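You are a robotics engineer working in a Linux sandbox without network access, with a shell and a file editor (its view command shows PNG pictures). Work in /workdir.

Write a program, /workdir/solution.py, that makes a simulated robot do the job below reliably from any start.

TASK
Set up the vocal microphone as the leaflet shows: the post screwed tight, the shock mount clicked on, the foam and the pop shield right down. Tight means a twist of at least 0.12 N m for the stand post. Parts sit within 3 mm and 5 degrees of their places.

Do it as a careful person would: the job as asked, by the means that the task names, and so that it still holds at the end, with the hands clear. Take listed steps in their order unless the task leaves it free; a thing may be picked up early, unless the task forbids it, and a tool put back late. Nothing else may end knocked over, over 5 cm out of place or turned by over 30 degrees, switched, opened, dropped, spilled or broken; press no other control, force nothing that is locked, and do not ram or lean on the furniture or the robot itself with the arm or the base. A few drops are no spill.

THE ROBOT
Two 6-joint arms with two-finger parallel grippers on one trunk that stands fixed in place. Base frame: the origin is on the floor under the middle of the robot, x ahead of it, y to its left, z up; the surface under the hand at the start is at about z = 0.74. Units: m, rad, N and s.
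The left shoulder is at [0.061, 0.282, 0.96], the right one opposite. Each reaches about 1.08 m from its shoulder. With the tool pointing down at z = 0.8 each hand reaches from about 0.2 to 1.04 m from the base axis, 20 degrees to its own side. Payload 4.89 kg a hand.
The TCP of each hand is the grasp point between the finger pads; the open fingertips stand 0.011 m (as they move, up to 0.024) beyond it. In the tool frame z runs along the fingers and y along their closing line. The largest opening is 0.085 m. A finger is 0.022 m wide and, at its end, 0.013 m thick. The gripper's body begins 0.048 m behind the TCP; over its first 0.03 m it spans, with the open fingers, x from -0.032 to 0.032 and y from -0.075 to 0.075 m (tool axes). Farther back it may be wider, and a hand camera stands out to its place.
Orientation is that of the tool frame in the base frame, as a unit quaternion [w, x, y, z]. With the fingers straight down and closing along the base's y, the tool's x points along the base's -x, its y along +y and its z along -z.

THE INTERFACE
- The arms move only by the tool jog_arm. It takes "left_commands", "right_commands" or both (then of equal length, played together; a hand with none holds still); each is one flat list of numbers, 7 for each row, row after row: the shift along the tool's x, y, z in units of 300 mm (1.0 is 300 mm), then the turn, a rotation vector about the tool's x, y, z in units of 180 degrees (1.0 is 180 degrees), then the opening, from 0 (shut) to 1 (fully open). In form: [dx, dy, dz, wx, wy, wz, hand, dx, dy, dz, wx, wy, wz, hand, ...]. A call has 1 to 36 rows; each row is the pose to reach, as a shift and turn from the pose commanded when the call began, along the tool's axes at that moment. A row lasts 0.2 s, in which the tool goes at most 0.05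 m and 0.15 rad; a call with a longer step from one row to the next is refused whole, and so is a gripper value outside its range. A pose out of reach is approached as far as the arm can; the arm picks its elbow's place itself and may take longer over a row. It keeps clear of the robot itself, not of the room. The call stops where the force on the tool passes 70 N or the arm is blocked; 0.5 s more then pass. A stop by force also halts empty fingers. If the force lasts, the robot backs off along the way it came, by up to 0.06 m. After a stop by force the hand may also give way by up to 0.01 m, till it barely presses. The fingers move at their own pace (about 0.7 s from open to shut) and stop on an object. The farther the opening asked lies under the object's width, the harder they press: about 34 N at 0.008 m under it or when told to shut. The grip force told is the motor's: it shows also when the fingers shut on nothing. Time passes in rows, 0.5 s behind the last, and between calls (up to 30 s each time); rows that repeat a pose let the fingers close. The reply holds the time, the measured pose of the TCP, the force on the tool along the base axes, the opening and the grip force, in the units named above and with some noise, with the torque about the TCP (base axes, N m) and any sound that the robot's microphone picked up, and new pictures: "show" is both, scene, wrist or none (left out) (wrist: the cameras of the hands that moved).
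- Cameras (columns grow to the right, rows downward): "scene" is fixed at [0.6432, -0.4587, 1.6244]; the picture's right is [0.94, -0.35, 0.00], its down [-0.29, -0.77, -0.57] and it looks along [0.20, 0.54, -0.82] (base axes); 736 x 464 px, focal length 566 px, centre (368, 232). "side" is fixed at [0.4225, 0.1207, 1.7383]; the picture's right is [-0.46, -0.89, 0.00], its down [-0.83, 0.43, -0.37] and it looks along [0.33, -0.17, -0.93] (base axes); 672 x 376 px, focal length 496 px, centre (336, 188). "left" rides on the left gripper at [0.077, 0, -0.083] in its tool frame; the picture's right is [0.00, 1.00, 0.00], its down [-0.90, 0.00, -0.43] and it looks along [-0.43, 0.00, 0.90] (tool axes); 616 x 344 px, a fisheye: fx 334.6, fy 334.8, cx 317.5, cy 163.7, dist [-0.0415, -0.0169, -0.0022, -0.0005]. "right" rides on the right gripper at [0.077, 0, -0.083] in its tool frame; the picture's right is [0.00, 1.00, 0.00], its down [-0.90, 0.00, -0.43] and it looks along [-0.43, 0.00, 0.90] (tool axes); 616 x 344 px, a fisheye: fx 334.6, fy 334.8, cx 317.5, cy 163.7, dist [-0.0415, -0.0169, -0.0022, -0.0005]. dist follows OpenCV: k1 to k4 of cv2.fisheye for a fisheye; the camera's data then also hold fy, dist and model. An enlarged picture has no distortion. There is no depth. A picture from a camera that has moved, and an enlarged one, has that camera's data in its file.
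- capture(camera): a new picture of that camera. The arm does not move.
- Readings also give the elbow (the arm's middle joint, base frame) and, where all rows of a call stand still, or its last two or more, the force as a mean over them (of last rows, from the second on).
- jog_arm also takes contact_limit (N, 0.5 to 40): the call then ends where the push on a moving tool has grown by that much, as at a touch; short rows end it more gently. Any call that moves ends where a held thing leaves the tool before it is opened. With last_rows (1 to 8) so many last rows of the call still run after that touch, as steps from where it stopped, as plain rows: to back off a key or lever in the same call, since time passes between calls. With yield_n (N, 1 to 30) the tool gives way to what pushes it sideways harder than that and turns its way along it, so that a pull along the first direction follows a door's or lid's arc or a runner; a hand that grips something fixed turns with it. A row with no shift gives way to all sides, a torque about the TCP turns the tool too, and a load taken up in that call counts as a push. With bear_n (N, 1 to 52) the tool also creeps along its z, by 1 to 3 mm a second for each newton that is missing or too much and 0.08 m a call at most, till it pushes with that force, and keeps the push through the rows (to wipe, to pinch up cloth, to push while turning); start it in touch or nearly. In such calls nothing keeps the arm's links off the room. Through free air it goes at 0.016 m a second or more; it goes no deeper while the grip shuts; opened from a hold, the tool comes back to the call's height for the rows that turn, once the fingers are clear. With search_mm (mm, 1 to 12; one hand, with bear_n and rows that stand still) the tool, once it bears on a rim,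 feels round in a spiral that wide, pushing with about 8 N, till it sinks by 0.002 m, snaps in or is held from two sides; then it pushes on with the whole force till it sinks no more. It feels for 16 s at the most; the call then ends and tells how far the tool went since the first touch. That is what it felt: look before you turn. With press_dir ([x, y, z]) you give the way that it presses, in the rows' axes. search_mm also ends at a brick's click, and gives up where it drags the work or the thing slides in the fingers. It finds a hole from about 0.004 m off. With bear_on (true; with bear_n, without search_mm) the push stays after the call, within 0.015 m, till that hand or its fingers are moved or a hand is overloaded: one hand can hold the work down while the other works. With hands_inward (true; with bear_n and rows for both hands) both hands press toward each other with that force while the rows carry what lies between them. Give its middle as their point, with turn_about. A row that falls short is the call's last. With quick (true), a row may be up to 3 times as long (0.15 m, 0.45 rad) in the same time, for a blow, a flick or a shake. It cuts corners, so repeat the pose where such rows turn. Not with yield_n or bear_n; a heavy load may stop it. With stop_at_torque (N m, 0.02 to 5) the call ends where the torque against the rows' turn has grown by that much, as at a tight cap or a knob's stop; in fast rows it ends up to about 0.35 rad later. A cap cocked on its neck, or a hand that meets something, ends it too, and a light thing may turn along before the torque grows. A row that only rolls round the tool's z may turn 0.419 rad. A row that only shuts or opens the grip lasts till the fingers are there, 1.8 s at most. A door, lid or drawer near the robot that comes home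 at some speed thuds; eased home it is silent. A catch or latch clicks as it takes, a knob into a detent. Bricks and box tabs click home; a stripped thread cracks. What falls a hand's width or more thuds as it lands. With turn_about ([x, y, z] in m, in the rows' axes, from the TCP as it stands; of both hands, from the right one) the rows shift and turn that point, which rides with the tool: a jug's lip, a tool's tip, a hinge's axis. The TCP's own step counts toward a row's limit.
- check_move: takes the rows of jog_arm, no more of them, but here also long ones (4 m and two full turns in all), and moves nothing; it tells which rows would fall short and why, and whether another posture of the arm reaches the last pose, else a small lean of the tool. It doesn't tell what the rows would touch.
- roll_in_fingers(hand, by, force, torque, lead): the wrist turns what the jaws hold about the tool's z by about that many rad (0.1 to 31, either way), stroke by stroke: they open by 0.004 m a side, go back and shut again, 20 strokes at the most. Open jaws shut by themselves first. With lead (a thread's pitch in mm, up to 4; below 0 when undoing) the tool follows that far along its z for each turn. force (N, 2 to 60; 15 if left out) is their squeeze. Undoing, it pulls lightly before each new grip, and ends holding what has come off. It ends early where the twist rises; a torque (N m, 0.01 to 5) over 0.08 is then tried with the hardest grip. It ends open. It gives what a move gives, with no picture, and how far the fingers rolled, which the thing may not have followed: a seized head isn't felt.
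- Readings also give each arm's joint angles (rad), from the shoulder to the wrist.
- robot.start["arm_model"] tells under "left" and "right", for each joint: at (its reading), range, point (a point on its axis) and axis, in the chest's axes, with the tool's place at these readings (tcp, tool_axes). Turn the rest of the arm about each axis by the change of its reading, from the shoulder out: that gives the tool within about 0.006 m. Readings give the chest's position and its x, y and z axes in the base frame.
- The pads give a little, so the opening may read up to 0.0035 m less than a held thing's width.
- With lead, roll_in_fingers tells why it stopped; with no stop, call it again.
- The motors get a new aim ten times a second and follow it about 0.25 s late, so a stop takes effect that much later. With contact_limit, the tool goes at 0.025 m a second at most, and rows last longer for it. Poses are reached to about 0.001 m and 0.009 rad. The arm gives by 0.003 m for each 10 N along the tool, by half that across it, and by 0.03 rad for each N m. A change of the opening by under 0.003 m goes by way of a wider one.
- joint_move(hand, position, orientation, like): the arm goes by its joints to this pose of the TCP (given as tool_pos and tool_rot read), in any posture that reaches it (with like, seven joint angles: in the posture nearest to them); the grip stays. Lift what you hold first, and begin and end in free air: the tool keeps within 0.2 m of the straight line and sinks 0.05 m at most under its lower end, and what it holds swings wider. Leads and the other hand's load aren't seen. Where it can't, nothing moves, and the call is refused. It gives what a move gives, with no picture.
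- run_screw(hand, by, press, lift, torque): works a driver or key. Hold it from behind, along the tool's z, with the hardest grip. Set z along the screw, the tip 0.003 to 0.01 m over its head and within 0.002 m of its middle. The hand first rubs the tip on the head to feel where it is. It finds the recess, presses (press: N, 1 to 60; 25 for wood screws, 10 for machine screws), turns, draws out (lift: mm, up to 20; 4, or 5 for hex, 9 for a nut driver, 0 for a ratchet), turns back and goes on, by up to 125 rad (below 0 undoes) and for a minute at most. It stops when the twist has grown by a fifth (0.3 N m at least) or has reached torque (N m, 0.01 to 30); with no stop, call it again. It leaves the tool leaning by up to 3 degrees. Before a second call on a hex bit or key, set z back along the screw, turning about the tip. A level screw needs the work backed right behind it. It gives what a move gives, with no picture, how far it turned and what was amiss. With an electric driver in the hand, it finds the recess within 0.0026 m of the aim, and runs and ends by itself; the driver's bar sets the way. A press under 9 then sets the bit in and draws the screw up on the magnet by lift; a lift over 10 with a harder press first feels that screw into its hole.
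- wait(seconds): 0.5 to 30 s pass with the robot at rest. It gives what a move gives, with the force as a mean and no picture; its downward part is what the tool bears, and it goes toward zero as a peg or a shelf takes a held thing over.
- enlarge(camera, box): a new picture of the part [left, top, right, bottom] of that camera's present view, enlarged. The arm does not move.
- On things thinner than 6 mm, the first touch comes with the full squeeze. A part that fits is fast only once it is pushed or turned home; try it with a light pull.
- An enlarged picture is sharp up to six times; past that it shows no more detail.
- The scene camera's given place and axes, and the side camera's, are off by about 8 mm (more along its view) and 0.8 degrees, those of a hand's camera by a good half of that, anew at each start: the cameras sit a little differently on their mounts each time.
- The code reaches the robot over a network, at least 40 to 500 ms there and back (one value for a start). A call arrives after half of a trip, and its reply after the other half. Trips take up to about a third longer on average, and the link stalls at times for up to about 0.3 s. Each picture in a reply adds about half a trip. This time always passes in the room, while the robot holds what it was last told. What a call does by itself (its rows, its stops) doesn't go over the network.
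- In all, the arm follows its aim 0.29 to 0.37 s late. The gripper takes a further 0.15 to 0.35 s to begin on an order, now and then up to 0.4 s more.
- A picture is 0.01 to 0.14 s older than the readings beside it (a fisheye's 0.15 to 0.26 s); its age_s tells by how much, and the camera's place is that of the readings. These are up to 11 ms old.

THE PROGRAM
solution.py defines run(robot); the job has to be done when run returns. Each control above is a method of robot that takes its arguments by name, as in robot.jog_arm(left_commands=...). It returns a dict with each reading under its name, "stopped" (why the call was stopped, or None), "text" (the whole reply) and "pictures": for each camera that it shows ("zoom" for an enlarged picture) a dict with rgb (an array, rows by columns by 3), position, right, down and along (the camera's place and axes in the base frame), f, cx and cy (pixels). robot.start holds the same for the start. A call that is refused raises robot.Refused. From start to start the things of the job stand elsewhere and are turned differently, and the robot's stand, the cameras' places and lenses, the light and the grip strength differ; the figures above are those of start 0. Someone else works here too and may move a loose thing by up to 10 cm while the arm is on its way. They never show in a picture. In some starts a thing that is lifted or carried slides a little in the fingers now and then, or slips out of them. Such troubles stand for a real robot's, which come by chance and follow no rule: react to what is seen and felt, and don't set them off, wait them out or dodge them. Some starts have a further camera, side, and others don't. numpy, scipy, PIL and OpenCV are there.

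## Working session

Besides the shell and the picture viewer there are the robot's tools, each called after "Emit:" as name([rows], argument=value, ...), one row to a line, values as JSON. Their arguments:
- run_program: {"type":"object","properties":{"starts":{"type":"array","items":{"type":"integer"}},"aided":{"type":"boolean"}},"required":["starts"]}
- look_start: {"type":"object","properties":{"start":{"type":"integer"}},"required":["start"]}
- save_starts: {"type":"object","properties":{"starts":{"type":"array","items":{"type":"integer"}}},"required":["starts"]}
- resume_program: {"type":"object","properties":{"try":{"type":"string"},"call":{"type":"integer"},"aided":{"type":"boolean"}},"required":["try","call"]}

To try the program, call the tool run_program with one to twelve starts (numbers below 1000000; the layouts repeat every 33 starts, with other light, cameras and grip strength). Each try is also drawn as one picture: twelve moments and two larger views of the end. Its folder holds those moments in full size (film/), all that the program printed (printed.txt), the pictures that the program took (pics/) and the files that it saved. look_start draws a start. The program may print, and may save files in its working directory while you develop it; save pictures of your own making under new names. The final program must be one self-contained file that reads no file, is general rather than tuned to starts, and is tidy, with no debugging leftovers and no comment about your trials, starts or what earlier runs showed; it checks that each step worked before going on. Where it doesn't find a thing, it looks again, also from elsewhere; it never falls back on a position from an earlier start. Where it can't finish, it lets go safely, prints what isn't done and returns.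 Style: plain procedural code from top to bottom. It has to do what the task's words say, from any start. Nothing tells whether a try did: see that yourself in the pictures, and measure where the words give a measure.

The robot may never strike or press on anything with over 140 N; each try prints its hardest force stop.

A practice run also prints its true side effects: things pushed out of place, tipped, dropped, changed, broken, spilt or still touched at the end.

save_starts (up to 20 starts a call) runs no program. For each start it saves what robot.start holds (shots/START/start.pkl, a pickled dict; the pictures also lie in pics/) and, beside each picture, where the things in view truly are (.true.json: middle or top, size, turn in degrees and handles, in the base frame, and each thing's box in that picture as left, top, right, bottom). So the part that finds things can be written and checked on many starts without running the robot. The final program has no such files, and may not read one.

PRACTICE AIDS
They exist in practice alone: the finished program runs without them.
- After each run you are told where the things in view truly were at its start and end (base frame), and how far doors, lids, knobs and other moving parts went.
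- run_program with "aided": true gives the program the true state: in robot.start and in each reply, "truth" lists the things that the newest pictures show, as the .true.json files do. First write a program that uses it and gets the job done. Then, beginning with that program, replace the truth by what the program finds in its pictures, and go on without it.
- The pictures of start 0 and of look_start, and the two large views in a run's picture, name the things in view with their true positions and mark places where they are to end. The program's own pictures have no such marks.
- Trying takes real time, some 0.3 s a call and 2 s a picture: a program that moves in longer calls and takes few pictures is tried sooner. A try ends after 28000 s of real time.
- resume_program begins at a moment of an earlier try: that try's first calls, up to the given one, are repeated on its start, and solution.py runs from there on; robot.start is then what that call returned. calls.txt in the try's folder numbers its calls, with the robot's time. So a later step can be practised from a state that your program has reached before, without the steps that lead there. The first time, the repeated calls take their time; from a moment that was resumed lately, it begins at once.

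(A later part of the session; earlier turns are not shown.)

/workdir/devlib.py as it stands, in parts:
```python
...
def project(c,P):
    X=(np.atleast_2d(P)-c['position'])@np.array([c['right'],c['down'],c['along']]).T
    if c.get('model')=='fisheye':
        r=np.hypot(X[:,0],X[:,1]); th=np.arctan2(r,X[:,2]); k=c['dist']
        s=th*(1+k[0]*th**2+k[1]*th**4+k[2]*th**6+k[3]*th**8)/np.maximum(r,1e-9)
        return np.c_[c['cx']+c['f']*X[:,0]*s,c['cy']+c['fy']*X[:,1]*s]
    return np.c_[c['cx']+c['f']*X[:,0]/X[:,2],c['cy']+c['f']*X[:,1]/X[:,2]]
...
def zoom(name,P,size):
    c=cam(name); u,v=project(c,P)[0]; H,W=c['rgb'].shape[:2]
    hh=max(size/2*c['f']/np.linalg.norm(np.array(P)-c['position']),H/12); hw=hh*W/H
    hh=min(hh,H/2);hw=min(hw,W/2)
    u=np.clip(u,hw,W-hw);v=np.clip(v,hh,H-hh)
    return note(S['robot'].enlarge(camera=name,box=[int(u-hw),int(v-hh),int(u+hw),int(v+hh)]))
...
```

View /workdir/v/a.png

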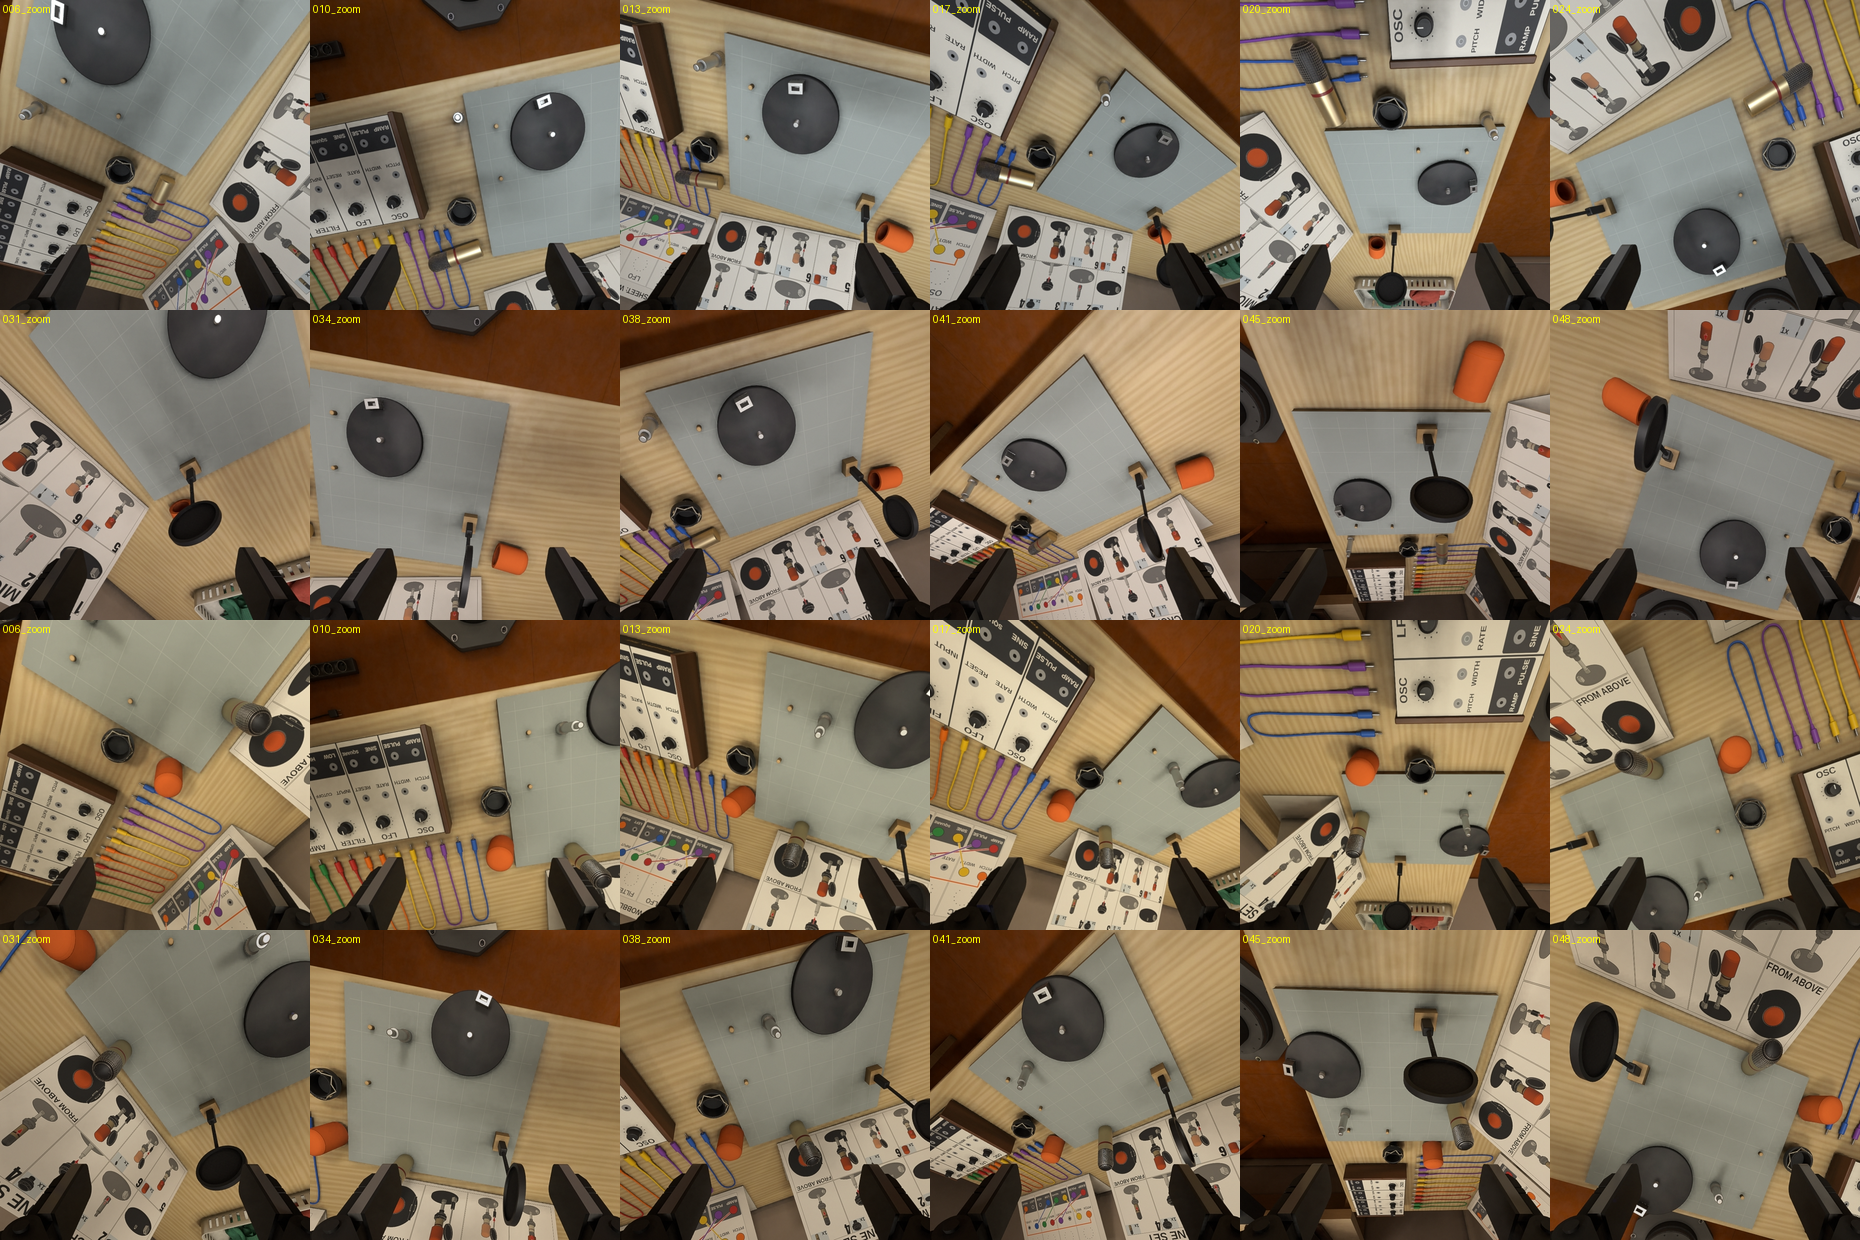

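```bash
cd /workdir; cat > src/a_head.py <<'E'
"""Sets up the vocal microphone: post, shock mount, microphone, foam and pop shield.

The hand cameras are calibrated on the grid of the work board, and the parts are found by
matching their shapes to the pictures. For each part one hand works while the other watches.
"""
from itertools import combinations, product
from types import SimpleNamespace

import cv2
import numpy as np
from numpy.linalg import inv, norm
from scipy import ndimage
from scipy.spatial import cKDTree
from scipy.spatial.distance import cdist
from scipy.spatial.transform import Rotation

MM = 0.001
DEGREE = np.pi / 180
UP = np.array([0.0, 0.0, 1.0])
TABLE_TOP, BOARD_TOP = 0.740, 0.752
BOARD_HALF = np.array([0.175, 0.180])
GRID_PITCH = 0.05
WORK_LOW, WORK_HIGH = np.array([0.46, -0.48]), np.array([1.10, 0.54])


class Trouble(Exception):
    """A step did not go as planned."""


# ---------------------------------------------------------------- frames

def unit(v):
    return v / np.maximum(norm(v, axis=-1, keepdims=True), 1e-12)


def frame_of(position=(0, 0, 0), axes=np.eye(3)):
    frame = np.eye(4)
    frame[:3, :3], frame[:3, 3] = axes, position
    return frame


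def motion(shift=(0, 0, 0), turn=(0, 0, 0)):
    return frame_of(shift, cv2.Rodrigues(np.array(turn, float))[0])


def spun(angle):
    return motion(turn=UP * angle)


def raised(frame, height):
    return frame_of(UP * height) @ frame


def backed(frame, distance):
    return frame @ frame_of(-UP * distance)


def turn_of(frame):
    return Rotation.from_matrix(frame[:3, :3]).as_rotvec()


def tilt_of(frame):
    return np.arccos(np.clip(frame[2, 2], -1, 1))


def along_axis(position, axis):
    """A frame with the given z axis, whose x axis points as far up as it can."""
    x = UP - axis * axis[2] if abs(axis[2]) < 0.9999 else np.array([1.0, 0, 0]) - axis * axis[0]
    return frame_of(position, np.c_[unit(x), np.cross(axis, unit(x)), axis])


def to_world(frame, points):
    return points @ frame[:3, :3].T + frame[:3, 3]


def to_local(frame, points):
    return (points - frame[:3, 3]) @ frame[:3, :3]


def lattice(*ranges):
    return np.stack(np.meshgrid(*ranges, indexing='ij'), -1)

E
cat > src/b_shapes.py <<'E'

# ---------------------------------------------------------------- shapes

def turned(outline, creases=(), frame=np.eye(4)):
    """A solid of revolution from its (radius, height) outline in mm, bottom first.
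    The corners numbered in creases show as lines."""
    outline = np.array(outline, float)
    radius, low, high = outline[:, 0].max(), outline[:, 1].min(), outline[:, 1].max()
    section = np.float32(np.r_[outline, outline[::-1] * [-1, 1]])
    depth = [[-cv2.pointPolygonTest(section, (r, z), True) for r in np.arange(radius + 30)]
             for z in np.arange(low - 30, high + 30)]
    return SimpleNamespace(outline=outline * MM, creases=creases, depth=np.array(depth) * MM,
                           low=(low - 30) * MM, frame=frame, middle=UP * (low + high) / 2 * MM,
                           half=np.array([radius, radius, (high - low) / 2]) * MM)


def block(middle, size):
    """A box, in mm."""
    return SimpleNamespace(outline=None, frame=frame_of(np.array(middle) * MM), middle=np.zeros(3),
                           half=np.array(size) * MM / 2)


def placed(shape, frame):
    return [SimpleNamespace(**{**vars(piece), 'frame': frame @ piece.frame}) for piece in shape]


def corners_of(piece):
    return to_world(piece.frame, piece.middle + lattice(*[(-1, 1)] * 3).reshape(-1, 3) * piece.half)


def distance_to(shape, points):
    """The signed distance from each point to the surface of a list of pieces."""
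    result = np.ones(points.shape[:-1])
    for piece in shape:
        local = to_local(piece.frame, points)
        if piece.outline is None:
            over = np.abs(local) - piece.half
            gap = norm(np.maximum(over, 0), axis=-1) + np.minimum(over.max(-1), 0)
        else:
            row, col = (local[..., 2] - piece.low) / MM, np.hypot(local[..., 0], local[..., 1]) / MM
            i, j = np.clip(row, 0, len(piece.depth) - 1), np.minimum(col, piece.depth.shape[1] - 1)
            gap = ndimage.map_coordinates(piece.depth, [i, j], order=1) + np.hypot(row - i, col - j) * MM
        result = np.minimum(result, gap)
    return result


def surface_points(shape, spacing=5 * MM):
    points = []
    for piece in shape:
        grid = lattice(*(np.linspace(-h, h, int(2 * h / spacing) + 2) for h in piece.half)).reshape(-1, 3)
        grid = to_world(piece.frame, grid + piece.middle)
        points.append(grid[np.abs(distance_to([piece], grid)) <= spacing / 2])
    return np.concatenate(points)


def ray_gap(shape, points, eye, start=1.5 * MM):
    """How closely the line from each point to the eye passes the shape; below zero it runs through it."""
    sight, length = unit(eye - points), norm(eye - points, axis=1)
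    gap = np.ones(len(points))
    for piece in shape:
        radius, offset = norm(piece.half) + 3 * MM, to_world(piece.frame, piece.middle) - points
        nearest = (offset * sight).sum(1)
        near = (norm(offset - sight * nearest[:, None], axis=1) < radius) & (nearest + radius > start)
        if near.any():
            first = np.maximum(nearest[near] - radius, start)
            steps = np.linspace(first, np.minimum(nearest[near] + radius, length[near]), 32)
            samples = points[near] + sight[near] * steps[..., None]
            gap[near] = np.minimum(gap[near], distance_to([piece], samples).min(0))
    return gap


def line_points(a, b, spacing):
    count = max(1, round(norm(b - a) / spacing))
    return a + np.outer((np.arange(count) + 0.5) / count, b - a), np.tile(unit(b - a), (count, 1))


def piece_lines(piece, eye, spacing):
    """Points and tangents of the lines that a piece may show to the eye, in its own frame."""
    if piece.outline is None:
        corners = np.unique(lattice(*[(-1, 1)] * 3).reshape(-1, 3) * piece.half + 0.0, axis=0)
        return [line_points(a, b, spacing) for a, b in combinations(corners, 2) if (a != b).sum() == 1]
    outline, lines = piece.outline, []
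    normals = unit(np.diff(outline, axis=0)[:, ::-1] * [1, -1])
    bearing = np.arctan2(eye[1], eye[0])
    # A face of the outline looks at the eye where slope * cos(angle) exceeds its level.
    slope, level = normals[:, 0] * np.hypot(*eye[:2]), (normals * (outline[:-1] - [0, eye[2]])).sum(1)
    for k, (radius, height) in enumerate(outline[:-1]):
        if abs(level[k]) < slope[k]:
            for angle in bearing + np.arccos(level[k] / slope[k]) * np.array([-1, 1]):
                a, b = (np.array([r * np.cos(angle), r * np.sin(angle), z]) for r, z in outline[k:k + 2])
                lines.append(line_points(a, b, spacing))
        if radius > 0:
            angles = np.linspace(0, 2 * np.pi, max(12, round(2 * np.pi * radius / spacing)), endpoint=False)
            before, after = (slope[face] * np.cos(angles) > level[face] for face in (k - 1, k))
            angles = bearing + angles[before | after if k in piece.creases else before != after]
            c, s = np.cos(angles), np.sin(angles)
            lines.append((np.c_[radius * c, radius * s, height + 0 * c], np.c_[-s, c, 0 * c]))
    return lines


def visible_edges(shape, eye, spacing):
    """The edge points of a shape that the eye sees, and their normals across the line of sight."""
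    points, tangents = [], []
    for piece in shape:
        for p, t in piece_lines(piece, to_local(piece.frame, eye), spacing):
            points.append(to_world(piece.frame, p))
            tangents.append(t @ piece.frame[:3, :3].T)
    points = np.concatenate(points)
    across = np.cross(np.concatenate(tangents), unit(eye - points))
    seen = (norm(across, axis=1) > 0.15) & (ray_gap(shape, points, eye) > -0.3 * MM)
    return points[seen], unit(across[seen])


# ---------------------------------------------------------------- the parts

SHAPES = dict(
    base=[turned([(0, 0), (70, 0), (70, 8), (68, 10.5), (55, 14), (35, 18.5), (14, 21), (4.6, 21),
                  (4.6, 33.5), (0, 33.5)], creases=(8,)),
          block((-57, 0, 24), (15, 23, 20)), block((-57, 0, 34), (6.6, 12.6, 0))],
    post=[turned([(0, 0), (11, 0), (11, 16), (8, 19), (8, 60), (4.9, 60), (4.9, 76), (0, 76)], creases=(4, 6))],
    mount=[turned([(0, 0), (12, 0), (12, 18), (23, 21), (23, 31), (29.5, 31), (29.5, 43), (23, 43), (23, 52),
                   (19.5, 52), (19.5, 24), (0, 24)])],
    mic=[turned([(0, 0), (19, 0), (19, 57), (19, 62), (19, 78), (19, 112), (16.5, 120), (11, 124.5), (0, 125)],
                creases=(2, 3, 4))],
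    foam=[turned([(0, 55), (19.5, 55), (19.5, 0), (28, 0), (28, 56), (26.5, 62), (21.5, 66), (11, 68.5), (0, 69)],
                 creases=(2,))],
    shield=[turned([(0, -1), (35, -1), (35, -4), (40, -4), (40, 4), (35, 4), (35, 1), (0, 1)],
                   frame=motion((0, 0, 0.184), (0, np.pi / 2, 0))),
            turned([(0, 58), (3, 58), (3, 144), (0, 144)]), block((0, 0, 40), (13, 14, 36)),
            block((0, 0, 11), (4, 9, 22))])

E
cat > src/c_arm.py <<'E'

# ---------------------------------------------------------------- the arms

SIDE = dict(left=1, right=-1)
OTHER = dict(left='right', right='left')
UPPER_ARM, FOREARM, WRIST_SIDE, WRIST_STEP, WRIST_TO_TCP = 0.425, 0.3922, 0.1333, 0.0997, 0.2417
JOINT_LOW = np.array([-1.5, -0.9, 0.3, -0.6, 0.45, -2.9])
JOINT_HIGH = np.array([1.5, 1.7, 2.5, 4.2, 2.7, 2.9])
FULL_OPENING = 0.085
CAMERA_AT = np.array([0.077, 0, -0.083])
HOUSING = [block((0, 0, -72), (44, 156, 48)), block((0, 68, -42), (32, 18, 16)), block((0, -68, -42), (32, 18, 16)),
           turned([(0, -240), (40, -240), (40, -85), (32, -55), (0, -55)]), block((-45, 0, -107), (24, 44, 40))]
CAMERA_BOX = [block((70, 0, -103), (64, 46, 50))]


def cross(a, b):
    return np.array([a[1] * b[2] - a[2] * b[1], a[2] * b[0] - a[0] * b[2], a[0] * b[1] - a[1] * b[0]])


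def shoulder_of(hand):
    return np.array([0.06, 0.42 * SIDE[hand], 0.96])


def joints_for(hand, tool):
    """Pan, lift, elbow, wrist pitch, wrist yaw and roll for a tool pose, elbow up;
    an elbow angle of zero means out of reach."""
    x, y, z = tool[:3, :3].T
    wrist = tool[:3, 3] - WRIST_TO_TCP * z - shoulder_of(hand)
    pan = np.arctan2(wrist[1], wrist[0]) + SIDE[hand] * np.arcsin(min(1, WRIST_SIDE / norm(wrist[:2])))
    out, across = np.array([np.cos(pan), np.sin(pan), 0]), np.array([-np.sin(pan), np.cos(pan), 0])
    step = unit(cross(z, across))
    wrist = wrist - WRIST_STEP * step
    span = np.hypot(wrist @ out, wrist[2])
    elbow = np.arccos(np.clip((span ** 2 - UPPER_ARM ** 2 - FOREARM ** 2) / (2 * UPPER_ARM * FOREARM), -1, 1))
    lift = np.arctan2(wrist @ out, wrist[2]) - np.arctan2(FOREARM * np.sin(elbow), UPPER_ARM + FOREARM * np.cos(elbow))
    pitch = np.arctan2(step[2], step @ out) + lift + elbow
    return np.array([pan, lift, elbow, pitch, np.arccos(np.clip(z @ across, -1, 1)), np.arctan2(step @ y, -step @ x)])


def arm_chain(hand, joints):
    """The tool pose for joint angles, and the corners of the arm from the shoulder to the wrist."""
    pan, lift, elbow, pitch, yaw, roll = joints
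    out, across = np.array([np.cos(pan), np.sin(pan), 0]), np.array([-np.sin(pan), np.cos(pan), 0])
    shoulder, inward = shoulder_of(hand), -SIDE[hand] * WRIST_SIDE * across
    bend = shoulder + UPPER_ARM * (np.sin(lift) * out + np.cos(lift) * UP)
    end = bend + FOREARM * (np.sin(lift + elbow) * out + np.cos(lift + elbow) * UP)
    step = np.cos(pitch - lift - elbow) * out + np.sin(pitch - lift - elbow) * UP
    wrist = end + inward + WRIST_STEP * step
    z = np.cos(yaw) * across + np.sin(yaw) * cross(across, step)
    x = np.sin(roll) * cross(step, z) - np.cos(roll) * step
    tool = frame_of(wrist + WRIST_TO_TCP * z, np.array([x, cross(z, x), z]).T)
    return tool, np.array([shoulder + inward, bend + inward, bend, end, end + inward, wrist])


def joint_margin(joints):
    return min((joints - JOINT_LOW).min(), (JOINT_HIGH - joints).min())


def arm_balls(corners):
    """Centres of balls of 7 cm radius that cover an arm's links."""
    return np.concatenate([np.linspace(a, b, int(norm(b - a) / 0.06) + 2)[1:] for a, b in zip(corners, corners[1:])])


def tip_reach(opening):
    """How far the fingertips stand beyond the TCP."""
    return 0.024 - 0.013 * (opening / FULL_OPENING) ** 2


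def fingers(opening):
    side, tip = opening / 2 / MM, tip_reach(opening) / MM
    return [piece for sign in (1, -1) for piece in (block((0, sign * (side + 6.5), tip - 22), (22, 13, 44)),
                                                    block((0, sign * (side + 17), tip - 54), (38, 32, 24)))]

E
cat > src/d_see.py <<'E'

# ---------------------------------------------------------------- pictures

def make_view(picture, hand, blockers):
    """A hand camera's picture with its pose as told, and the robot's pieces that may hide things in it."""
    axes = Rotation.from_matrix(np.c_[picture['right'], picture['down'], picture['along']]).as_matrix()
    told = frame_of(picture['position'], axes)
    rgb = np.asarray(picture['rgb'], np.uint8)
    return SimpleNamespace(hand=hand, told=told, frame=told, focal=picture['f'], blockers=blockers, rgb=rgb,
                           centre=np.array([picture['cx'], picture['cy']]) - 0.5,
                           tone=np.log(rgb.astype(np.float32) + 20))


def project(view, points):
    local = to_local(view.frame, points)
    return (view.centre + view.focal * local[..., :2] / np.maximum(local[..., 2:], 1e-3)).astype(np.float32)


def in_picture(view, pixels, border=2):
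    return ((pixels > border) & (pixels < np.array(view.rgb.shape[1::-1]) - 1 - border)).all(-1)


def sample(image, pixels):
    flat = pixels.reshape(-1, 2)
    padded = np.resize(flat, (len(flat) // 4096 + 1, 4096, 2))
    values = cv2.remap(image, padded, None, cv2.INTER_LINEAR, borderMode=cv2.BORDER_CONSTANT)
    return values.reshape(-1, *image.shape[2:])[:len(flat)].reshape(*pixels.shape[:-1], *image.shape[2:])


def open_pixels(view):
    """One where the picture is not covered by the robot's hands."""
    mask = np.ones(view.rgb.shape[:2], np.float32)
    for piece in view.blockers:
        corners = corners_of(piece)
        if to_local(view.frame, corners)[:, 2].min() > 0.01:
            cv2.fillConvexPoly(mask, cv2.convexHull(project(view, corners).astype(np.int32)), 0)
    return cv2.erode(mask, np.ones((9, 9), np.uint8))


def best_peaks(profiles, weights=1):
    """The place (with its fraction) and the height of the best local maximum in each row."""
    middle = profiles[:, 1:-1]
    peaks = (middle >= profiles[:, :-2]) & (middle > profiles[:, 2:])
    rows, k = np.arange(len(profiles)), (middle * peaks * weights).argmax(1) + 1
    before, top, after = (profiles[rows, k + d] for d in (-1, 0, 1))
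    fraction = np.clip(0.5 * (before - after) / np.minimum(before - 2 * top + after, -1e-9), -0.5, 0.5)
    return k + fraction, top * peaks[rows, k - 1]


# ---------------------------------------------------------------- calibration on the board

def find_board(views):
    """The board's rough pose: the rectangle that is bluer than the wood around it."""
    step = 4 * MM
    plane = lattice(*(np.arange(a, b, step) for a, b in zip(WORK_LOW, WORK_HIGH)), [BOARD_TOP])[:, :, 0]
    total, count = 0, 1e-3
    for view in views:
        pixels = project(view, plane)
        seen = sample(open_pixels(view), pixels)
        total = total + seen * np.clip(sample(view.tone[..., 2] - view.tone[..., 0], pixels), -0.5, 0.1)
        count = count + seen
    blue = np.where(count > 0.5, total / count, -0.4).astype(np.float32)
    patch, found = lattice(*[np.arange(-72, 73) * step] * 2, [0])[:, :, 0], []
    for yaw in np.arange(-44, 45, 2) * DEGREE:
        beyond = (np.abs(to_local(spun(yaw), patch)[..., :2]) - BOARD_HALF).max(-1)
        kernel = np.where(beyond < 0, 1.0 * (beyond > -0.03), -0.85 * (beyond < 0.03))
        score = cv2.filter2D(blue, -1, kernel / np.abs(kernel).sum(), borderType=cv2.BORDER_REPLICATE)
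        found.append((score.max(), yaw, score.argmax()))
    _, yaw, place = max(found)
    return motion(plane.reshape(-1, 3)[place], UP * yaw)


def grid_offsets(view, ridges, board, reach):
    """Points on the board's grid lines, their normals, and how far off the picture shows the lines."""
    marks = lattice(np.arange(-3, 4) * GRID_PITCH, np.arange(-0.1625, 0.17, 0.025), [0]).reshape(-1, 3)
    points = to_world(board, np.r_[marks, marks[:, [1, 0, 2]]])
    across = np.repeat(board[:3, :2].T, len(marks), axis=0)
    lengthwise = np.cross(across, UP)
    offsets = np.arange(-reach, reach, 0.3 * MM)
    pixels = project(view, points[:, None, None] + across[:, None, None] * offsets[:, None, None]
                     + lengthwise[:, None, None] * np.linspace(-0.01, 0.01, 21)[:, None])
    strips = sample(ridges, pixels)
    profiles = strips.mean(2)
    place, height = best_peaks(profiles)
    plain = (strips.std(2).max(1) < 0.016) & (profiles.min(1) > -0.014)
    good = in_picture(view, pixels).all((1, 2)) & plain & (height > 0.004) & (height < 0.028)
    normals = unit(np.cross(lengthwise, points - view.frame[:3, 3]))
    errors = (offsets[0] + place * 0.3 * MM) * (normals * across).sum(1)
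    return points[good], normals[good], errors[good]


def correct(cell, view):
    view.frame = frame_of(cell.offset[view.hand]) @ view.told @ cell.mounting[view.hand]


def calibrate(cell, views):
    """Solves for the board's pose, each camera's mounting and each arm's offset.
    Returns how many stretches of grid line each camera has matched."""
    rough = find_board(views)
    ridges = []
    for view in views:
        grey = view.tone.mean(2)
        ridges.append(np.clip(cv2.GaussianBlur(grey, (0, 0), 0.8) - cv2.GaussianBlur(grey, (0, 0), 2.5), -0.03, 0.03))
    # Unknowns: board x, y, yaw; for each hand its offset, camera shift and camera turn; the same for each view.
    spread = np.r_[0.02, 0.02, 0.05, np.tile([2, 2, 4, 5, 5, 10, 8, 8, 8], 2) * MM,
                   np.tile([0.2, 0.2, 0.2, 0.7, 0.7, 0.7], len(views)) * MM]
    first = dict(left=3, right=12)
    x = np.zeros(len(spread))

    def apply():
        cell.board = rough @ motion((x[0], x[1], 0), UP * x[2])
        for hand, i in first.items():
            cell.offset[hand], cell.mounting[hand] = x[i:i + 3], motion(x[i + 3:i + 6], x[i + 6:i + 9])
        for k, view in enumerate(views):
            correct(cell, view)
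            view.frame = view.frame @ motion(*x[21 + 6 * k:27 + 6 * k].reshape(2, 3))

    for reach in np.array([16, 16, 10, 6, 4, 3, 3]) * MM:
        apply()
        rows, errors, hands = [], [], []
        for k, view in enumerate(views):
            points, normals, error = grid_offsets(view, ridges[k], cell.board, reach)
            row, i, axes = np.zeros((len(points), len(x))), first[view.hand], view.frame[:3, :3]
            camera = np.c_[normals @ axes, np.cross(points - view.frame[:3, 3], normals) @ axes]
            row[:, :2] = normals @ rough[:3, :2]
            row[:, 2] = np.cross(points - cell.board[:3, 3], normals)[:, 2]
            row[:, i:i + 9], row[:, 21 + 6 * k:27 + 6 * k] = -np.c_[normals, camera], -camera
            rows.append(row)
            errors.append(error)
            hands += [view.hand] * len(points)
        rows, errors, step = np.concatenate(rows), np.concatenate(errors), np.zeros(len(x))
        for scale in reach / np.array([2, 4, 8, 12]):
            weighted = rows.T / (scale ** 2 + (errors - rows @ step) ** 2)
            step = np.linalg.solve(weighted @ rows + np.diag(spread ** -2), weighted @ errors - x / spread ** 2)
        x = x + step
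    apply()
    matched = np.array(hands)[np.abs(errors - rows @ step) < 0.3 * MM]
    return {hand: (matched == hand).sum() for hand in SIDE}


def ground_at(cell, points):
    """The height of the table or the board under each point."""
    on_board = (np.abs(to_local(cell.board, points)[..., :2]) < BOARD_HALF).all(-1)
    return np.where(on_board, BOARD_TOP, TABLE_TOP)

E
cat > lab.py <<'E'
import glob,json,time,sys,pickle
for f in sorted(glob.glob('/workdir/src/[a-y]_*.py')): exec(compile(open(f).read(),f,'exec'))
from PIL import Image
np.set_printoptions(precision=3,suppress=True,linewidth=170)
def new_cell():
    return SimpleNamespace(offset={h:np.zeros(3) for h in SIDE},mounting={h:np.eye(4) for h in SIDE},poses={},board=None)
def load(f,hand,opening=0.085):
    p=json.load(open(f[:-4]+'.json')); p['rgb']=np.array(Image.open(f).convert('RGB'))
    v=make_view(p,hand,[]); a=np.radians(25.5)
    camf=frame_of(CAMERA_AT,np.array([[0,1,0],[-np.cos(a),0,-np.sin(a)],[-np.sin(a),0,np.cos(a)]]).T)
    v.blockers=placed(fingers(opening)+HOUSING,v.told@inv(camf)); v.file=f
    return v
def survey_views(run,k=0):
    fs=sorted(glob.glob(f'/workdir/runs/{run}/pics/*zoom.png'))[k:24:2]
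    return [load(f,'right' if i<6 else 'left') for i,f in enumerate(fs)]
E
cat > t.py <<'E'
from lab import *
for run in('020_start33','020_start35'):
  for k in(0,1):
    V=survey_views(run,k); c=new_cell(); t=time.time(); b=find_board(V); n=calibrate(c,V)
    print(run,k,n,b[:2,3],turn_of(b)[2]/DEGREE,c.board[:2,3]*1000,turn_of(c.board)[2]/DEGREE,round(time.time()-t,1))
    for h in SIDE: print('  ',h,c.offset[h]*1000,c.mounting[h][:3,3]*1000,turn_of(c.mounting[h])*1000)
E
python t.py
```

```text
020_start33 0 {'left': np.int64(840), 'right': np.int64(808)} [0.74  0.056] 0.0 [739.818  55.146] 0.028666468292748118 5.7
   left [-0.547 -1.15  -0.516] [ 2.761  1.034 -1.842] [-1.694  0.972  5.09 ]
   right [ 0.549  1.158 -0.456] [ 1.953 -2.872 -4.751] [-3.511 -0.584  7.077]
020_start33 1 {'left': np.int64(502), 'right': np.int64(513)} [0.74  0.056] 0.0 [739.783  55.186] 0.013937938217039621 4.6
   left [-0.475 -1.205 -0.106] [ 2.623  0.649 -1.574] [-2.114  1.329  5.494]
   right [ 0.477  1.213 -0.121] [ 1.829 -2.637 -4.443] [-2.821  0.092  7.045]
020_start35 0 {'left': np.int64(855), 'right': np.int64(703)} [0.724 0.116] 0.0 [725.97  113.847] -0.13761761904240902 5.3
   left [ 0.443 -0.891  0.17 ] [-0.359  3.418 -2.171] [ 3.933  3.149 -2.859]
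   right [-0.462  0.912  0.113] [-0.207  1.097 -6.868] [ 7.684 -6.802 -3.256]
020_start35 1 {'left': np.int64(471), 'right': np.int64(427)} [0.724 0.116] 0.0 [726.013 113.684] -0.16667775507334975 4.1
   left [ 0.447 -0.895  0.078] [-0.427  3.58  -2.288] [ 3.733  3.521 -2.482]
   right [-0.467  0.918 -0.015] [-0.16   1.323 -7.071] [ 7.88  -7.041 -2.673]
```

```bash
cd /workdir; cat > src/e_fit.py <<'E'

# ---------------------------------------------------------------- fitting a shape to pictures

def clear_edges(view, shape, others, spacing):
    """The shape's edge points and normals that lie in the picture with nothing in front."""
    eye = view.frame[:3, 3]
    middle = np.mean([to_world(piece.frame, piece.middle) for piece in shape], axis=0)
    if not in_picture(view, project(view, middle), -0.3 * view.focal):
        return np.zeros((0, 3)), np.zeros((0, 3))
    points, normals = visible_edges(shape, eye, spacing)
    clear = in_picture(view, project(view, points), 8)
    clear[clear] = ray_gap(view.blockers + others, points[clear], eye, 3 * MM) > 1.5 * MM
    return points[clear], normals[clear]


def edge_offsets(view, points, normals, reach):
    """How far along each normal the picture shows an edge, and how plain (0 to 1) that edge is."""
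    sight = points - view.frame[:3, 3]
    pixel = norm(sight, axis=1).mean() / view.focal
    step = max(0.6 * pixel, reach / 12)
    count = int(reach / step) + 5
    offsets = np.arange(-count, count + 1) * step
    aside = np.cross(normals, unit(sight)) * max(1.5 * pixel, 0.4 * MM)
    line = points[:, None] + normals[:, None] * offsets[:, None]
    strips = sample(view.tone, project(view, line + aside[:, None] * np.array([-1, 0, 1])[:, None, None, None]))
    slopes = norm(ndimage.gaussian_filter1d(strips.mean(0), 1.2, axis=1, order=1, mode='nearest'), axis=2)
    drift = ndimage.gaussian_filter1d(norm(strips[2] - strips[0], axis=2), 1.2, axis=1, mode='nearest')
    place, height = best_peaks(slopes, np.exp(-(offsets[1:-1] / reach) ** 2))
    drift = drift[np.arange(len(place)), np.round(place).astype(int)]
    return offsets[0] + place * step, height ** 2 / (height ** 2 + (0.25 * drift) ** 2 + 0.02 ** 2)


def fit(views, shape, pose, others, pivot, spread, reach):
    """Moves a shape until its edges lie on those of the pictures. It may stray from its first
    pose by about spread (three shifts, three turns) along the axes of the pivot frame.
    Returns the pose, the share of its edges that the pictures confirm, and their number."""
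    x, start, spread = np.zeros(6), pose, np.array(spread)
    for rounds, stage in enumerate(np.geomspace(reach, 1.2 * MM, 7)):
        if rounds % 3 == 0:
            edges = [(view, *clear_edges(view, placed(shape, pose), others, 3 * MM)) for view in views]
            edges = [(view, to_local(pose, p), n @ pose[:3, :3]) for view, p, n in edges if len(p) > 5]
        if not edges:
            return start, 0.0, 0
        rows, errors, weights, slack = [], [], [], []
        for view, points, normals in edges:
            points, normals = to_world(pose, points), normals @ pose[:3, :3].T
            error, weight = edge_offsets(view, points, normals, stage)
            normals = normals @ pivot[:3, :3]
            rows.append(np.c_[normals, np.cross(to_local(pivot, points), normals)])
            errors.append(error)
            weights.append(weight)
            slack.append(np.full(len(error), 0.5 * MM + 0.5 * norm(pose[:3, 3] - view.frame[:3, 3]) / view.focal))
        rows, errors, weights, slack = map(np.concatenate, (rows, errors, weights, slack))
        step = np.zeros(6)
        for scale in stage / np.array([1.5, 3, 3]):
            weighted = rows.T * weights / (1 + ((errors - rows @ step) / scale) ** 2) ** 2 / (1.5 * MM) ** 2
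            step = np.linalg.solve(weighted @ rows + np.diag(spread ** -2), weighted @ errors - x / spread ** 2)
        x = x + step
        pose = pivot @ motion(x[:3], x[3:]) @ inv(pivot) @ start
    return pose, np.mean(weights * (np.abs(errors - rows @ step) < slack)), len(errors)


def support(views, shape, others):
    """The share of a shape's edges that the pictures show within about a millimetre and a half."""
    hits = [np.zeros(5)]
    for view in views:
        points, normals = clear_edges(view, shape, others, 3 * MM)
        if len(points):
            error, weight = edge_offsets(view, points, normals, 2 * MM)
            hits.append(weight * np.exp(-(error / (1.5 * MM)) ** 2))
    return np.concatenate(hits).mean()


# ---------------------------------------------------------------- searching for a part

LOOKS = dict(base=('dark', 12), post=('metal', 38), mount=('dark', 35), mic=('dark', 100),
             foam=('orange', 35), shield=('dark', 0))
FREE = [0.02, 0.02, 0.02, 0.3, 0.3, 0.3]
FLAT = [0.02, 0.02, 1e-5, 1e-5, 1e-5, 0.3]


def tint_map(view, tint):
    """How well each pixel suits a kind of surface, from 0 to 1."""
    tone = cv2.GaussianBlur(view.tone, (0, 0), 2)
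    grey = tone.mean(2)
    if tint == 'orange':
        return np.clip((tone[..., 0] - tone[..., 1] - 0.35) / 0.2, 0, 1)
    colour = np.ptp(tone - np.median(tone[::8, ::8], axis=(0, 1)) * 0.5, axis=2)
    light = grey - np.percentile(grey[::8, ::8], 75)
    if tint == 'dark':
        return np.clip((-light - 0.25) / 0.25, 0, 1) * np.clip((0.7 - colour) / 0.2, 0, 1)
    busy = cv2.morphologyEx(cv2.GaussianBlur(view.tone.mean(2), (0, 0), 1), cv2.MORPH_GRADIENT, np.ones((15, 15)))
    return np.clip((busy - 0.1) / 0.15, 0, 1) * np.clip((light + 1.1) / 0.3, 0, 1) * np.clip((0.7 - colour) / 0.2, 0, 1)


def tint_votes(views, tint, points):
    """For each point, the share of the pictures that show that kind of surface there."""
    total, count = 0, 0.5
    for view in views:
        mask = open_pixels(view)
        votes = sample(np.dstack([tint_map(view, tint) * mask, mask]).astype(np.float32), project(view, points))
        total, count = total + votes[..., 0], count + votes[..., 1]
    return total / count


def edge_maps(view, radius):
    """For eight directions, whether an edge across that direction lies within some pixels."""
    tone = cv2.GaussianBlur(view.tone, (0, 0), 1)
    dx, dy = (cv2.Sobel(tone, -1, *order, scale=1 / 8) for order in ((1, 0), (0, 1)))
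    xx, xy, yy = (dx * dx).sum(2), (dx * dy).sum(2), (dy * dy).sum(2)
    disc = cv2.getStructuringElement(cv2.MORPH_ELLIPSE, (2 * radius + 1, 2 * radius + 1))
    maps = np.array([cv2.dilate(((xx * c * c + 2 * xy * c * s + yy * s * s) / (xx + yy + 0.03 ** 2)) ** 3, disc)
                     for c, s in np.float32([(np.cos(a), np.sin(a)) for a in np.arange(8) * np.pi / 8])])
    return np.pad((maps - 0.6 * maps.mean(0)) * open_pixels(view), ((0, 0), (1, 1), (1, 1)))


def outline_templates(piece, count=48):
    """A turned piece's edge points and normals as seen from every tenth degree off its axis."""
    templates = []
    for angle in np.clip(np.arange(19) * 10, 1, 179) * DEGREE:
        eye = piece.middle + 0.4 * np.array([np.sin(angle), 0, np.cos(angle)])
        points, normals = visible_edges(placed([piece], inv(piece.frame)), eye, 2 * MM)
        pick = np.linspace(0, len(points) - 1, count).astype(int)
        templates.append(np.r_[points[pick], points[pick] + MM * normals[pick]] - piece.middle)
    return np.float32(templates)


def match(views, maps, templates, centres, axes):
    """Scores many guesses of a turned piece's centre and axis against the pictures' edges."""
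    total, count, half = np.zeros(len(centres)), np.full(len(centres), 1.5), templates.shape[1] // 2
    for view, edges in zip(views, maps):
        mask = sample(open_pixels(view), project(view, centres)) > 0.5
        for chunk in np.array_split(np.flatnonzero(mask), len(centres) // 4000 + 1):
            centre, z = np.float32(to_local(view.frame, centres[chunk])), np.float32(axes[chunk] @ view.frame[:3, :3])
            y = unit(np.cross(centre, z))
            angle = np.arccos(np.clip(-(unit(centre) * z).sum(1), -1, 1))
            local = templates[np.round(angle / (10 * DEGREE)).astype(int)] @ np.stack([np.cross(y, z), y, z], 1)
            local += centre[:, None]
            u, v = (local[..., k] / local[..., 2] * np.float32(view.focal) for k in (0, 1))
            way = np.round(np.arctan2(v[:, half:] - v[:, :half], u[:, half:] - u[:, :half]) * (8 / np.pi)).astype(int)
            col = np.clip(u[:, :half] + np.float32(view.centre[0] + 1.5), 0, edges.shape[2] - 1).astype(int)
            row = np.clip(v[:, :half] + np.float32(view.centre[1] + 1.5), 0, edges.shape[1] - 1).astype(int)
            total[chunk] += edges[way & 7, row, col].mean(1)
        count += mask
    return total / count


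def directions(count):
    """Directions spread evenly over the sphere."""
    z = 1 - 2 * (np.arange(count) + 0.5) / count
    angle = np.arange(count) * np.pi * (3 - np.sqrt(5))
    return np.c_[np.sqrt(1 - z * z) * np.cos(angle), np.sqrt(1 - z * z) * np.sin(angle), z]


def level_directions(count):
    angle = np.arange(count) * 2 * np.pi / count
    return np.c_[np.cos(angle), np.sin(angle), 0 * angle]


def guesses(cell, views, name, axes, gaps, others):
    """Centres and axes for a part's main piece at which the pictures show its colour,
    with its lowest point within the gaps above the ground."""
    piece, (tint, height) = SHAPES[name][0], LOOKS[name]
    radii, heights = (piece.outline - [0, height * MM]).T
    drops = -(np.outer(axes[:, 2], heights) - np.outer(np.sqrt(1 - axes[:, 2] ** 2), radii)).min(1)
    levels = np.arange(TABLE_TOP + drops.min() + gaps[0], BOARD_TOP + drops.max() + gaps[1] + 4 * MM, 4 * MM)
    spots = lattice(*(np.arange(a, b, 4 * MM) for a, b in zip(WORK_LOW, WORK_HIGH)), levels).reshape(-1, 3)
    votes = tint_votes(views, tint, spots)
    spots, votes = spots[votes > 0.5], votes[votes > 0.5]
    free = distance_to(others, spots) > 4 * MM
    spots, votes = spots[free], votes[free]
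    gap = np.float32(spots[:, 2] - ground_at(cell, spots))[:, None] - np.float32(drops)
    i, j = np.nonzero((gap > gaps[0]) & (gap < gaps[1]))
    keep = np.argsort(-votes[i], kind='stable')[:250000]
    i, j = i[keep], j[keep]
    return spots[i] + axes[j] * (piece.middle[2] - height * MM), axes[j], votes[i]


def best_guesses(views, name, centres, axes, votes):
    """The few best distinct guesses, each sharpened by a local search, as poses of the main piece."""
    piece, rng, frames = SHAPES[name][0], np.random.default_rng(0), []
    templates = outline_templates(piece)
    scores = match(views, [edge_maps(view, 4) for view in views], templates, centres, axes) * votes
    maps = [edge_maps(view, 2) for view in views]
    while len(frames) < 5 and scores.max() > 0.6 * max([0] + [first for _, first, _ in frames]):
        k = scores.argmax()
        centre, axis, first = centres[k], axes[k], scores[k]
        scores[(norm(centres - centre, axis=1) < 0.015) & (axes @ axis > 0.85)] = 0
        for size in (1, 0.7, 0.4, 0.25):
            shifts, leans = rng.normal(size=(2, 300, 3)) * size * (np.arange(300) > 0)[:, None]
            near, ways = centre + shifts * 2.5 * MM, unit(axis + leans * 0.08)
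            local = match(views, maps, templates, near, ways)
            centre, axis = near[local.argmax()], ways[local.argmax()]
        frames.append((local.max(), first, along_axis(centre, axis) @ frame_of(-piece.middle)))
    frames.sort(key=lambda entry: -entry[0])
    return [frame for score, _, frame in frames[:3] if score > 0.75 * frames[0][0]]


def settle(cell, views, name, pose, others, reach):
    """Fits a loose part; one that stands about upright on the ground is set quite upright."""
    shape = SHAPES[name]
    pivot = pose @ frame_of(to_world(shape[0].frame, shape[0].middle))
    pose, share, count = fit(views, shape, pose, others, pivot, FREE, reach)
    foot = np.r_[pose[:2, 3], ground_at(cell, pose[:3, 3])]
    if name != 'shield' and tilt_of(pose) < 4 * DEGREE and abs(pose[2, 3] - foot[2]) < 3 * MM:
        pose = motion(foot, UP * np.arctan2(pose[1, 0], pose[0, 0]))
        pose, share, count = fit(views, shape, pose, others, pose, FLAT, 2 * MM)
    return pose, share, count


def search(cell, views, name, others):
    """Looks for a part all over the table: first as it usually stands, then lying any way."""
    shape, best = SHAPES[name], (None, 0.0, 0)
    usual = (level_directions(24), (0.138, 0.150)) if name == 'shield' else (UP[None], (-2.5 * MM, 2.5 * MM))
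    ways = directions(400)
    for axes, gaps in (usual, (ways[ways[:, 2] > -0.2], (-3 * MM, 6 * MM)), (directions(200), (-3 * MM, 0.05))):
        centres, axes, votes = guesses(cell, views, name, axes, gaps, others)
        for frame in best_guesses(views, name, centres, axes, votes) if len(votes) else []:
            pose = frame @ inv(shape[0].frame)
            if len(shape) > 1:
                frame = fit(views, shape[:1], pose, others, frame, FREE, 3 * MM)[0] @ shape[0].frame
                poses = [frame @ spun(angle) @ inv(shape[0].frame) for angle in np.arange(0, 360, 3) * DEGREE]
                pose = max(poses, key=lambda p: support(views[::2], placed(shape[1:], p), others))
            best = max(best, settle(cell, views, name, pose, others, 3 * MM), key=lambda entry: entry[1])
        if best[1] > SURE[name]:
            break
    return best

SURE=dict(base=0.6,post=0.5,mount=0.55,mic=0.55,foam=0.6,shield=0.55)
E
cat >> lab.py <<'E'
def draw(v,shape,size=300,others=[],pad=0.6,gam=0.7):
    P,N=clear_edges(v,shape,others,0.002)
    if len(P)<3: return np.zeros((size,size,3),np.uint8)
    uv=project(v,P); m=(uv.min(0)+uv.max(0))/2; h=np.ptp(uv,axis=0).max()*pad; s=size/2/h
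    im=cv2.warpAffine((255*(v.rgb/255)**gam).astype(np.uint8),np.array([[s,0,size/2-s*m[0]],[0,s,size/2-s*m[1]]]),(size,size),flags=cv2.INTER_CUBIC)
    e,w=edge_offsets(v,P,N,0.0012); sl=0.0005+0.5*norm(P[0]-v.frame[:3,3])/v.focal
    for p,ok in zip((uv-m)*s+size/2,(abs(e)<sl)&(w>0.5)): cv2.circle(im,tuple(np.round(p*16).astype(int).tolist()),12,(0,255,0) if ok else (255,0,255),-1,cv2.LINE_AA,4)
    return im
def sheet(ims,cols,out='/workdir/v/a.png'):
    ims=ims+[ims[0]*0]*(-len(ims)%cols); Image.fromarray(np.vstack([np.hstack(ims[i:i+cols]) for i in range(0,len(ims),cols)])).save(out)
FULL=dict(base='round stand base',post='stand post',mount='shock mount',mic='vocal microphone',foam='foam windscreen',shield='pop shield')
MID=dict(base=17,post=38,mount=26,mic=62.5,foam=34,shield=112)
def truth(s):
    T={}
    for f in glob.glob(f'/workdir/shots/{s%33}/pics/*.true.json'):
        for t in json.load(open(f))['things']: T[t['name']]=t
    return T
E
cat > t.py <<'E'
from lab import *
for run in sys.argv[1:]:
    V=survey_views(run,0); c=new_cell(); n=calibrate(c,V); T=truth(int(run.split('start')[1])); others=[]; ims=[]
    for name in('base','foam','shield','mount','mic','post'):
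        t=time.time(); pose,share,count=search(c,V,name,others); tr=T[FULL[name]]
        print(run,name,(to_world(pose,UP*MID[name]*MM)-tr['centre'])*1000,'tilt %.1f/%d yaw %.0f/%d'%(tilt_of(pose)/DEGREE,tr['tilt'],np.arctan2(pose[1,0],pose[0,0])/DEGREE,tr['yaw']),'share %.2f'%share,count,'%.1fs'%(time.time()-t))
        ims+=[draw(v,placed(SHAPES[name],pose),230,others) for v in V[1:5]+V[7:11]]
        others=others+placed(SHAPES[name],pose)
    sheet(ims,8,f'v/{run}.png')
E
python t.py 020_start35 020_start33
```

```text
020_start35 base [0.199 0.29  0.001] tilt 0.0/0 yaw -13/-14 share 0.89 1846 8.6s
020_start35 foam [ 0.389  0.852 -1.578] tilt 12.0/13 yaw 72/-63 share 0.89 1128 4.0s
020_start35 shield [-0.615  0.476  0.173] tilt 0.9/1 yaw 90/-90 share 0.79 2018 20.8s
020_start35 mount [ 0.443 -0.163 -0.   ] tilt 0.0/0 yaw 171/-76 share 0.76 1356 5.9s
020_start35 mic [-0.065  0.439  0.5  ] tilt 0.0/0 yaw 0/122 share 0.80 1896 5.2s
020_start35 post [-0.146  0.079  0.   ] tilt 0.0/0 yaw 82/-19 share 0.78 1001 6.2s
020_start33 base [-0.054  0.053  0.001] tilt 0.0/0 yaw 12/12 share 0.90 2701 8.9s
020_start33 foam [-0.012  0.675 -0.007] tilt 92.0/90 yaw 80/171 share 0.76 1270 15.5s
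020_start33 shield [-0.159  0.932 -0.312] tilt 0.9/1 yaw -90/-90 share 0.77 2284 20.0s
020_start33 mount [ 0.092  0.11  -0.   ] tilt 0.0/0 yaw -21/-79 share 0.76 1352 5.2s
020_start33 mic [-0.084  1.717 -0.355] tilt 86.8/87 yaw 97/3 share 0.75 1536 25.2s
020_start33 post [-0.058 -0.017 -0.   ] tilt 0.0/0 yaw -93/-29 share 0.74 738 6.2s
```

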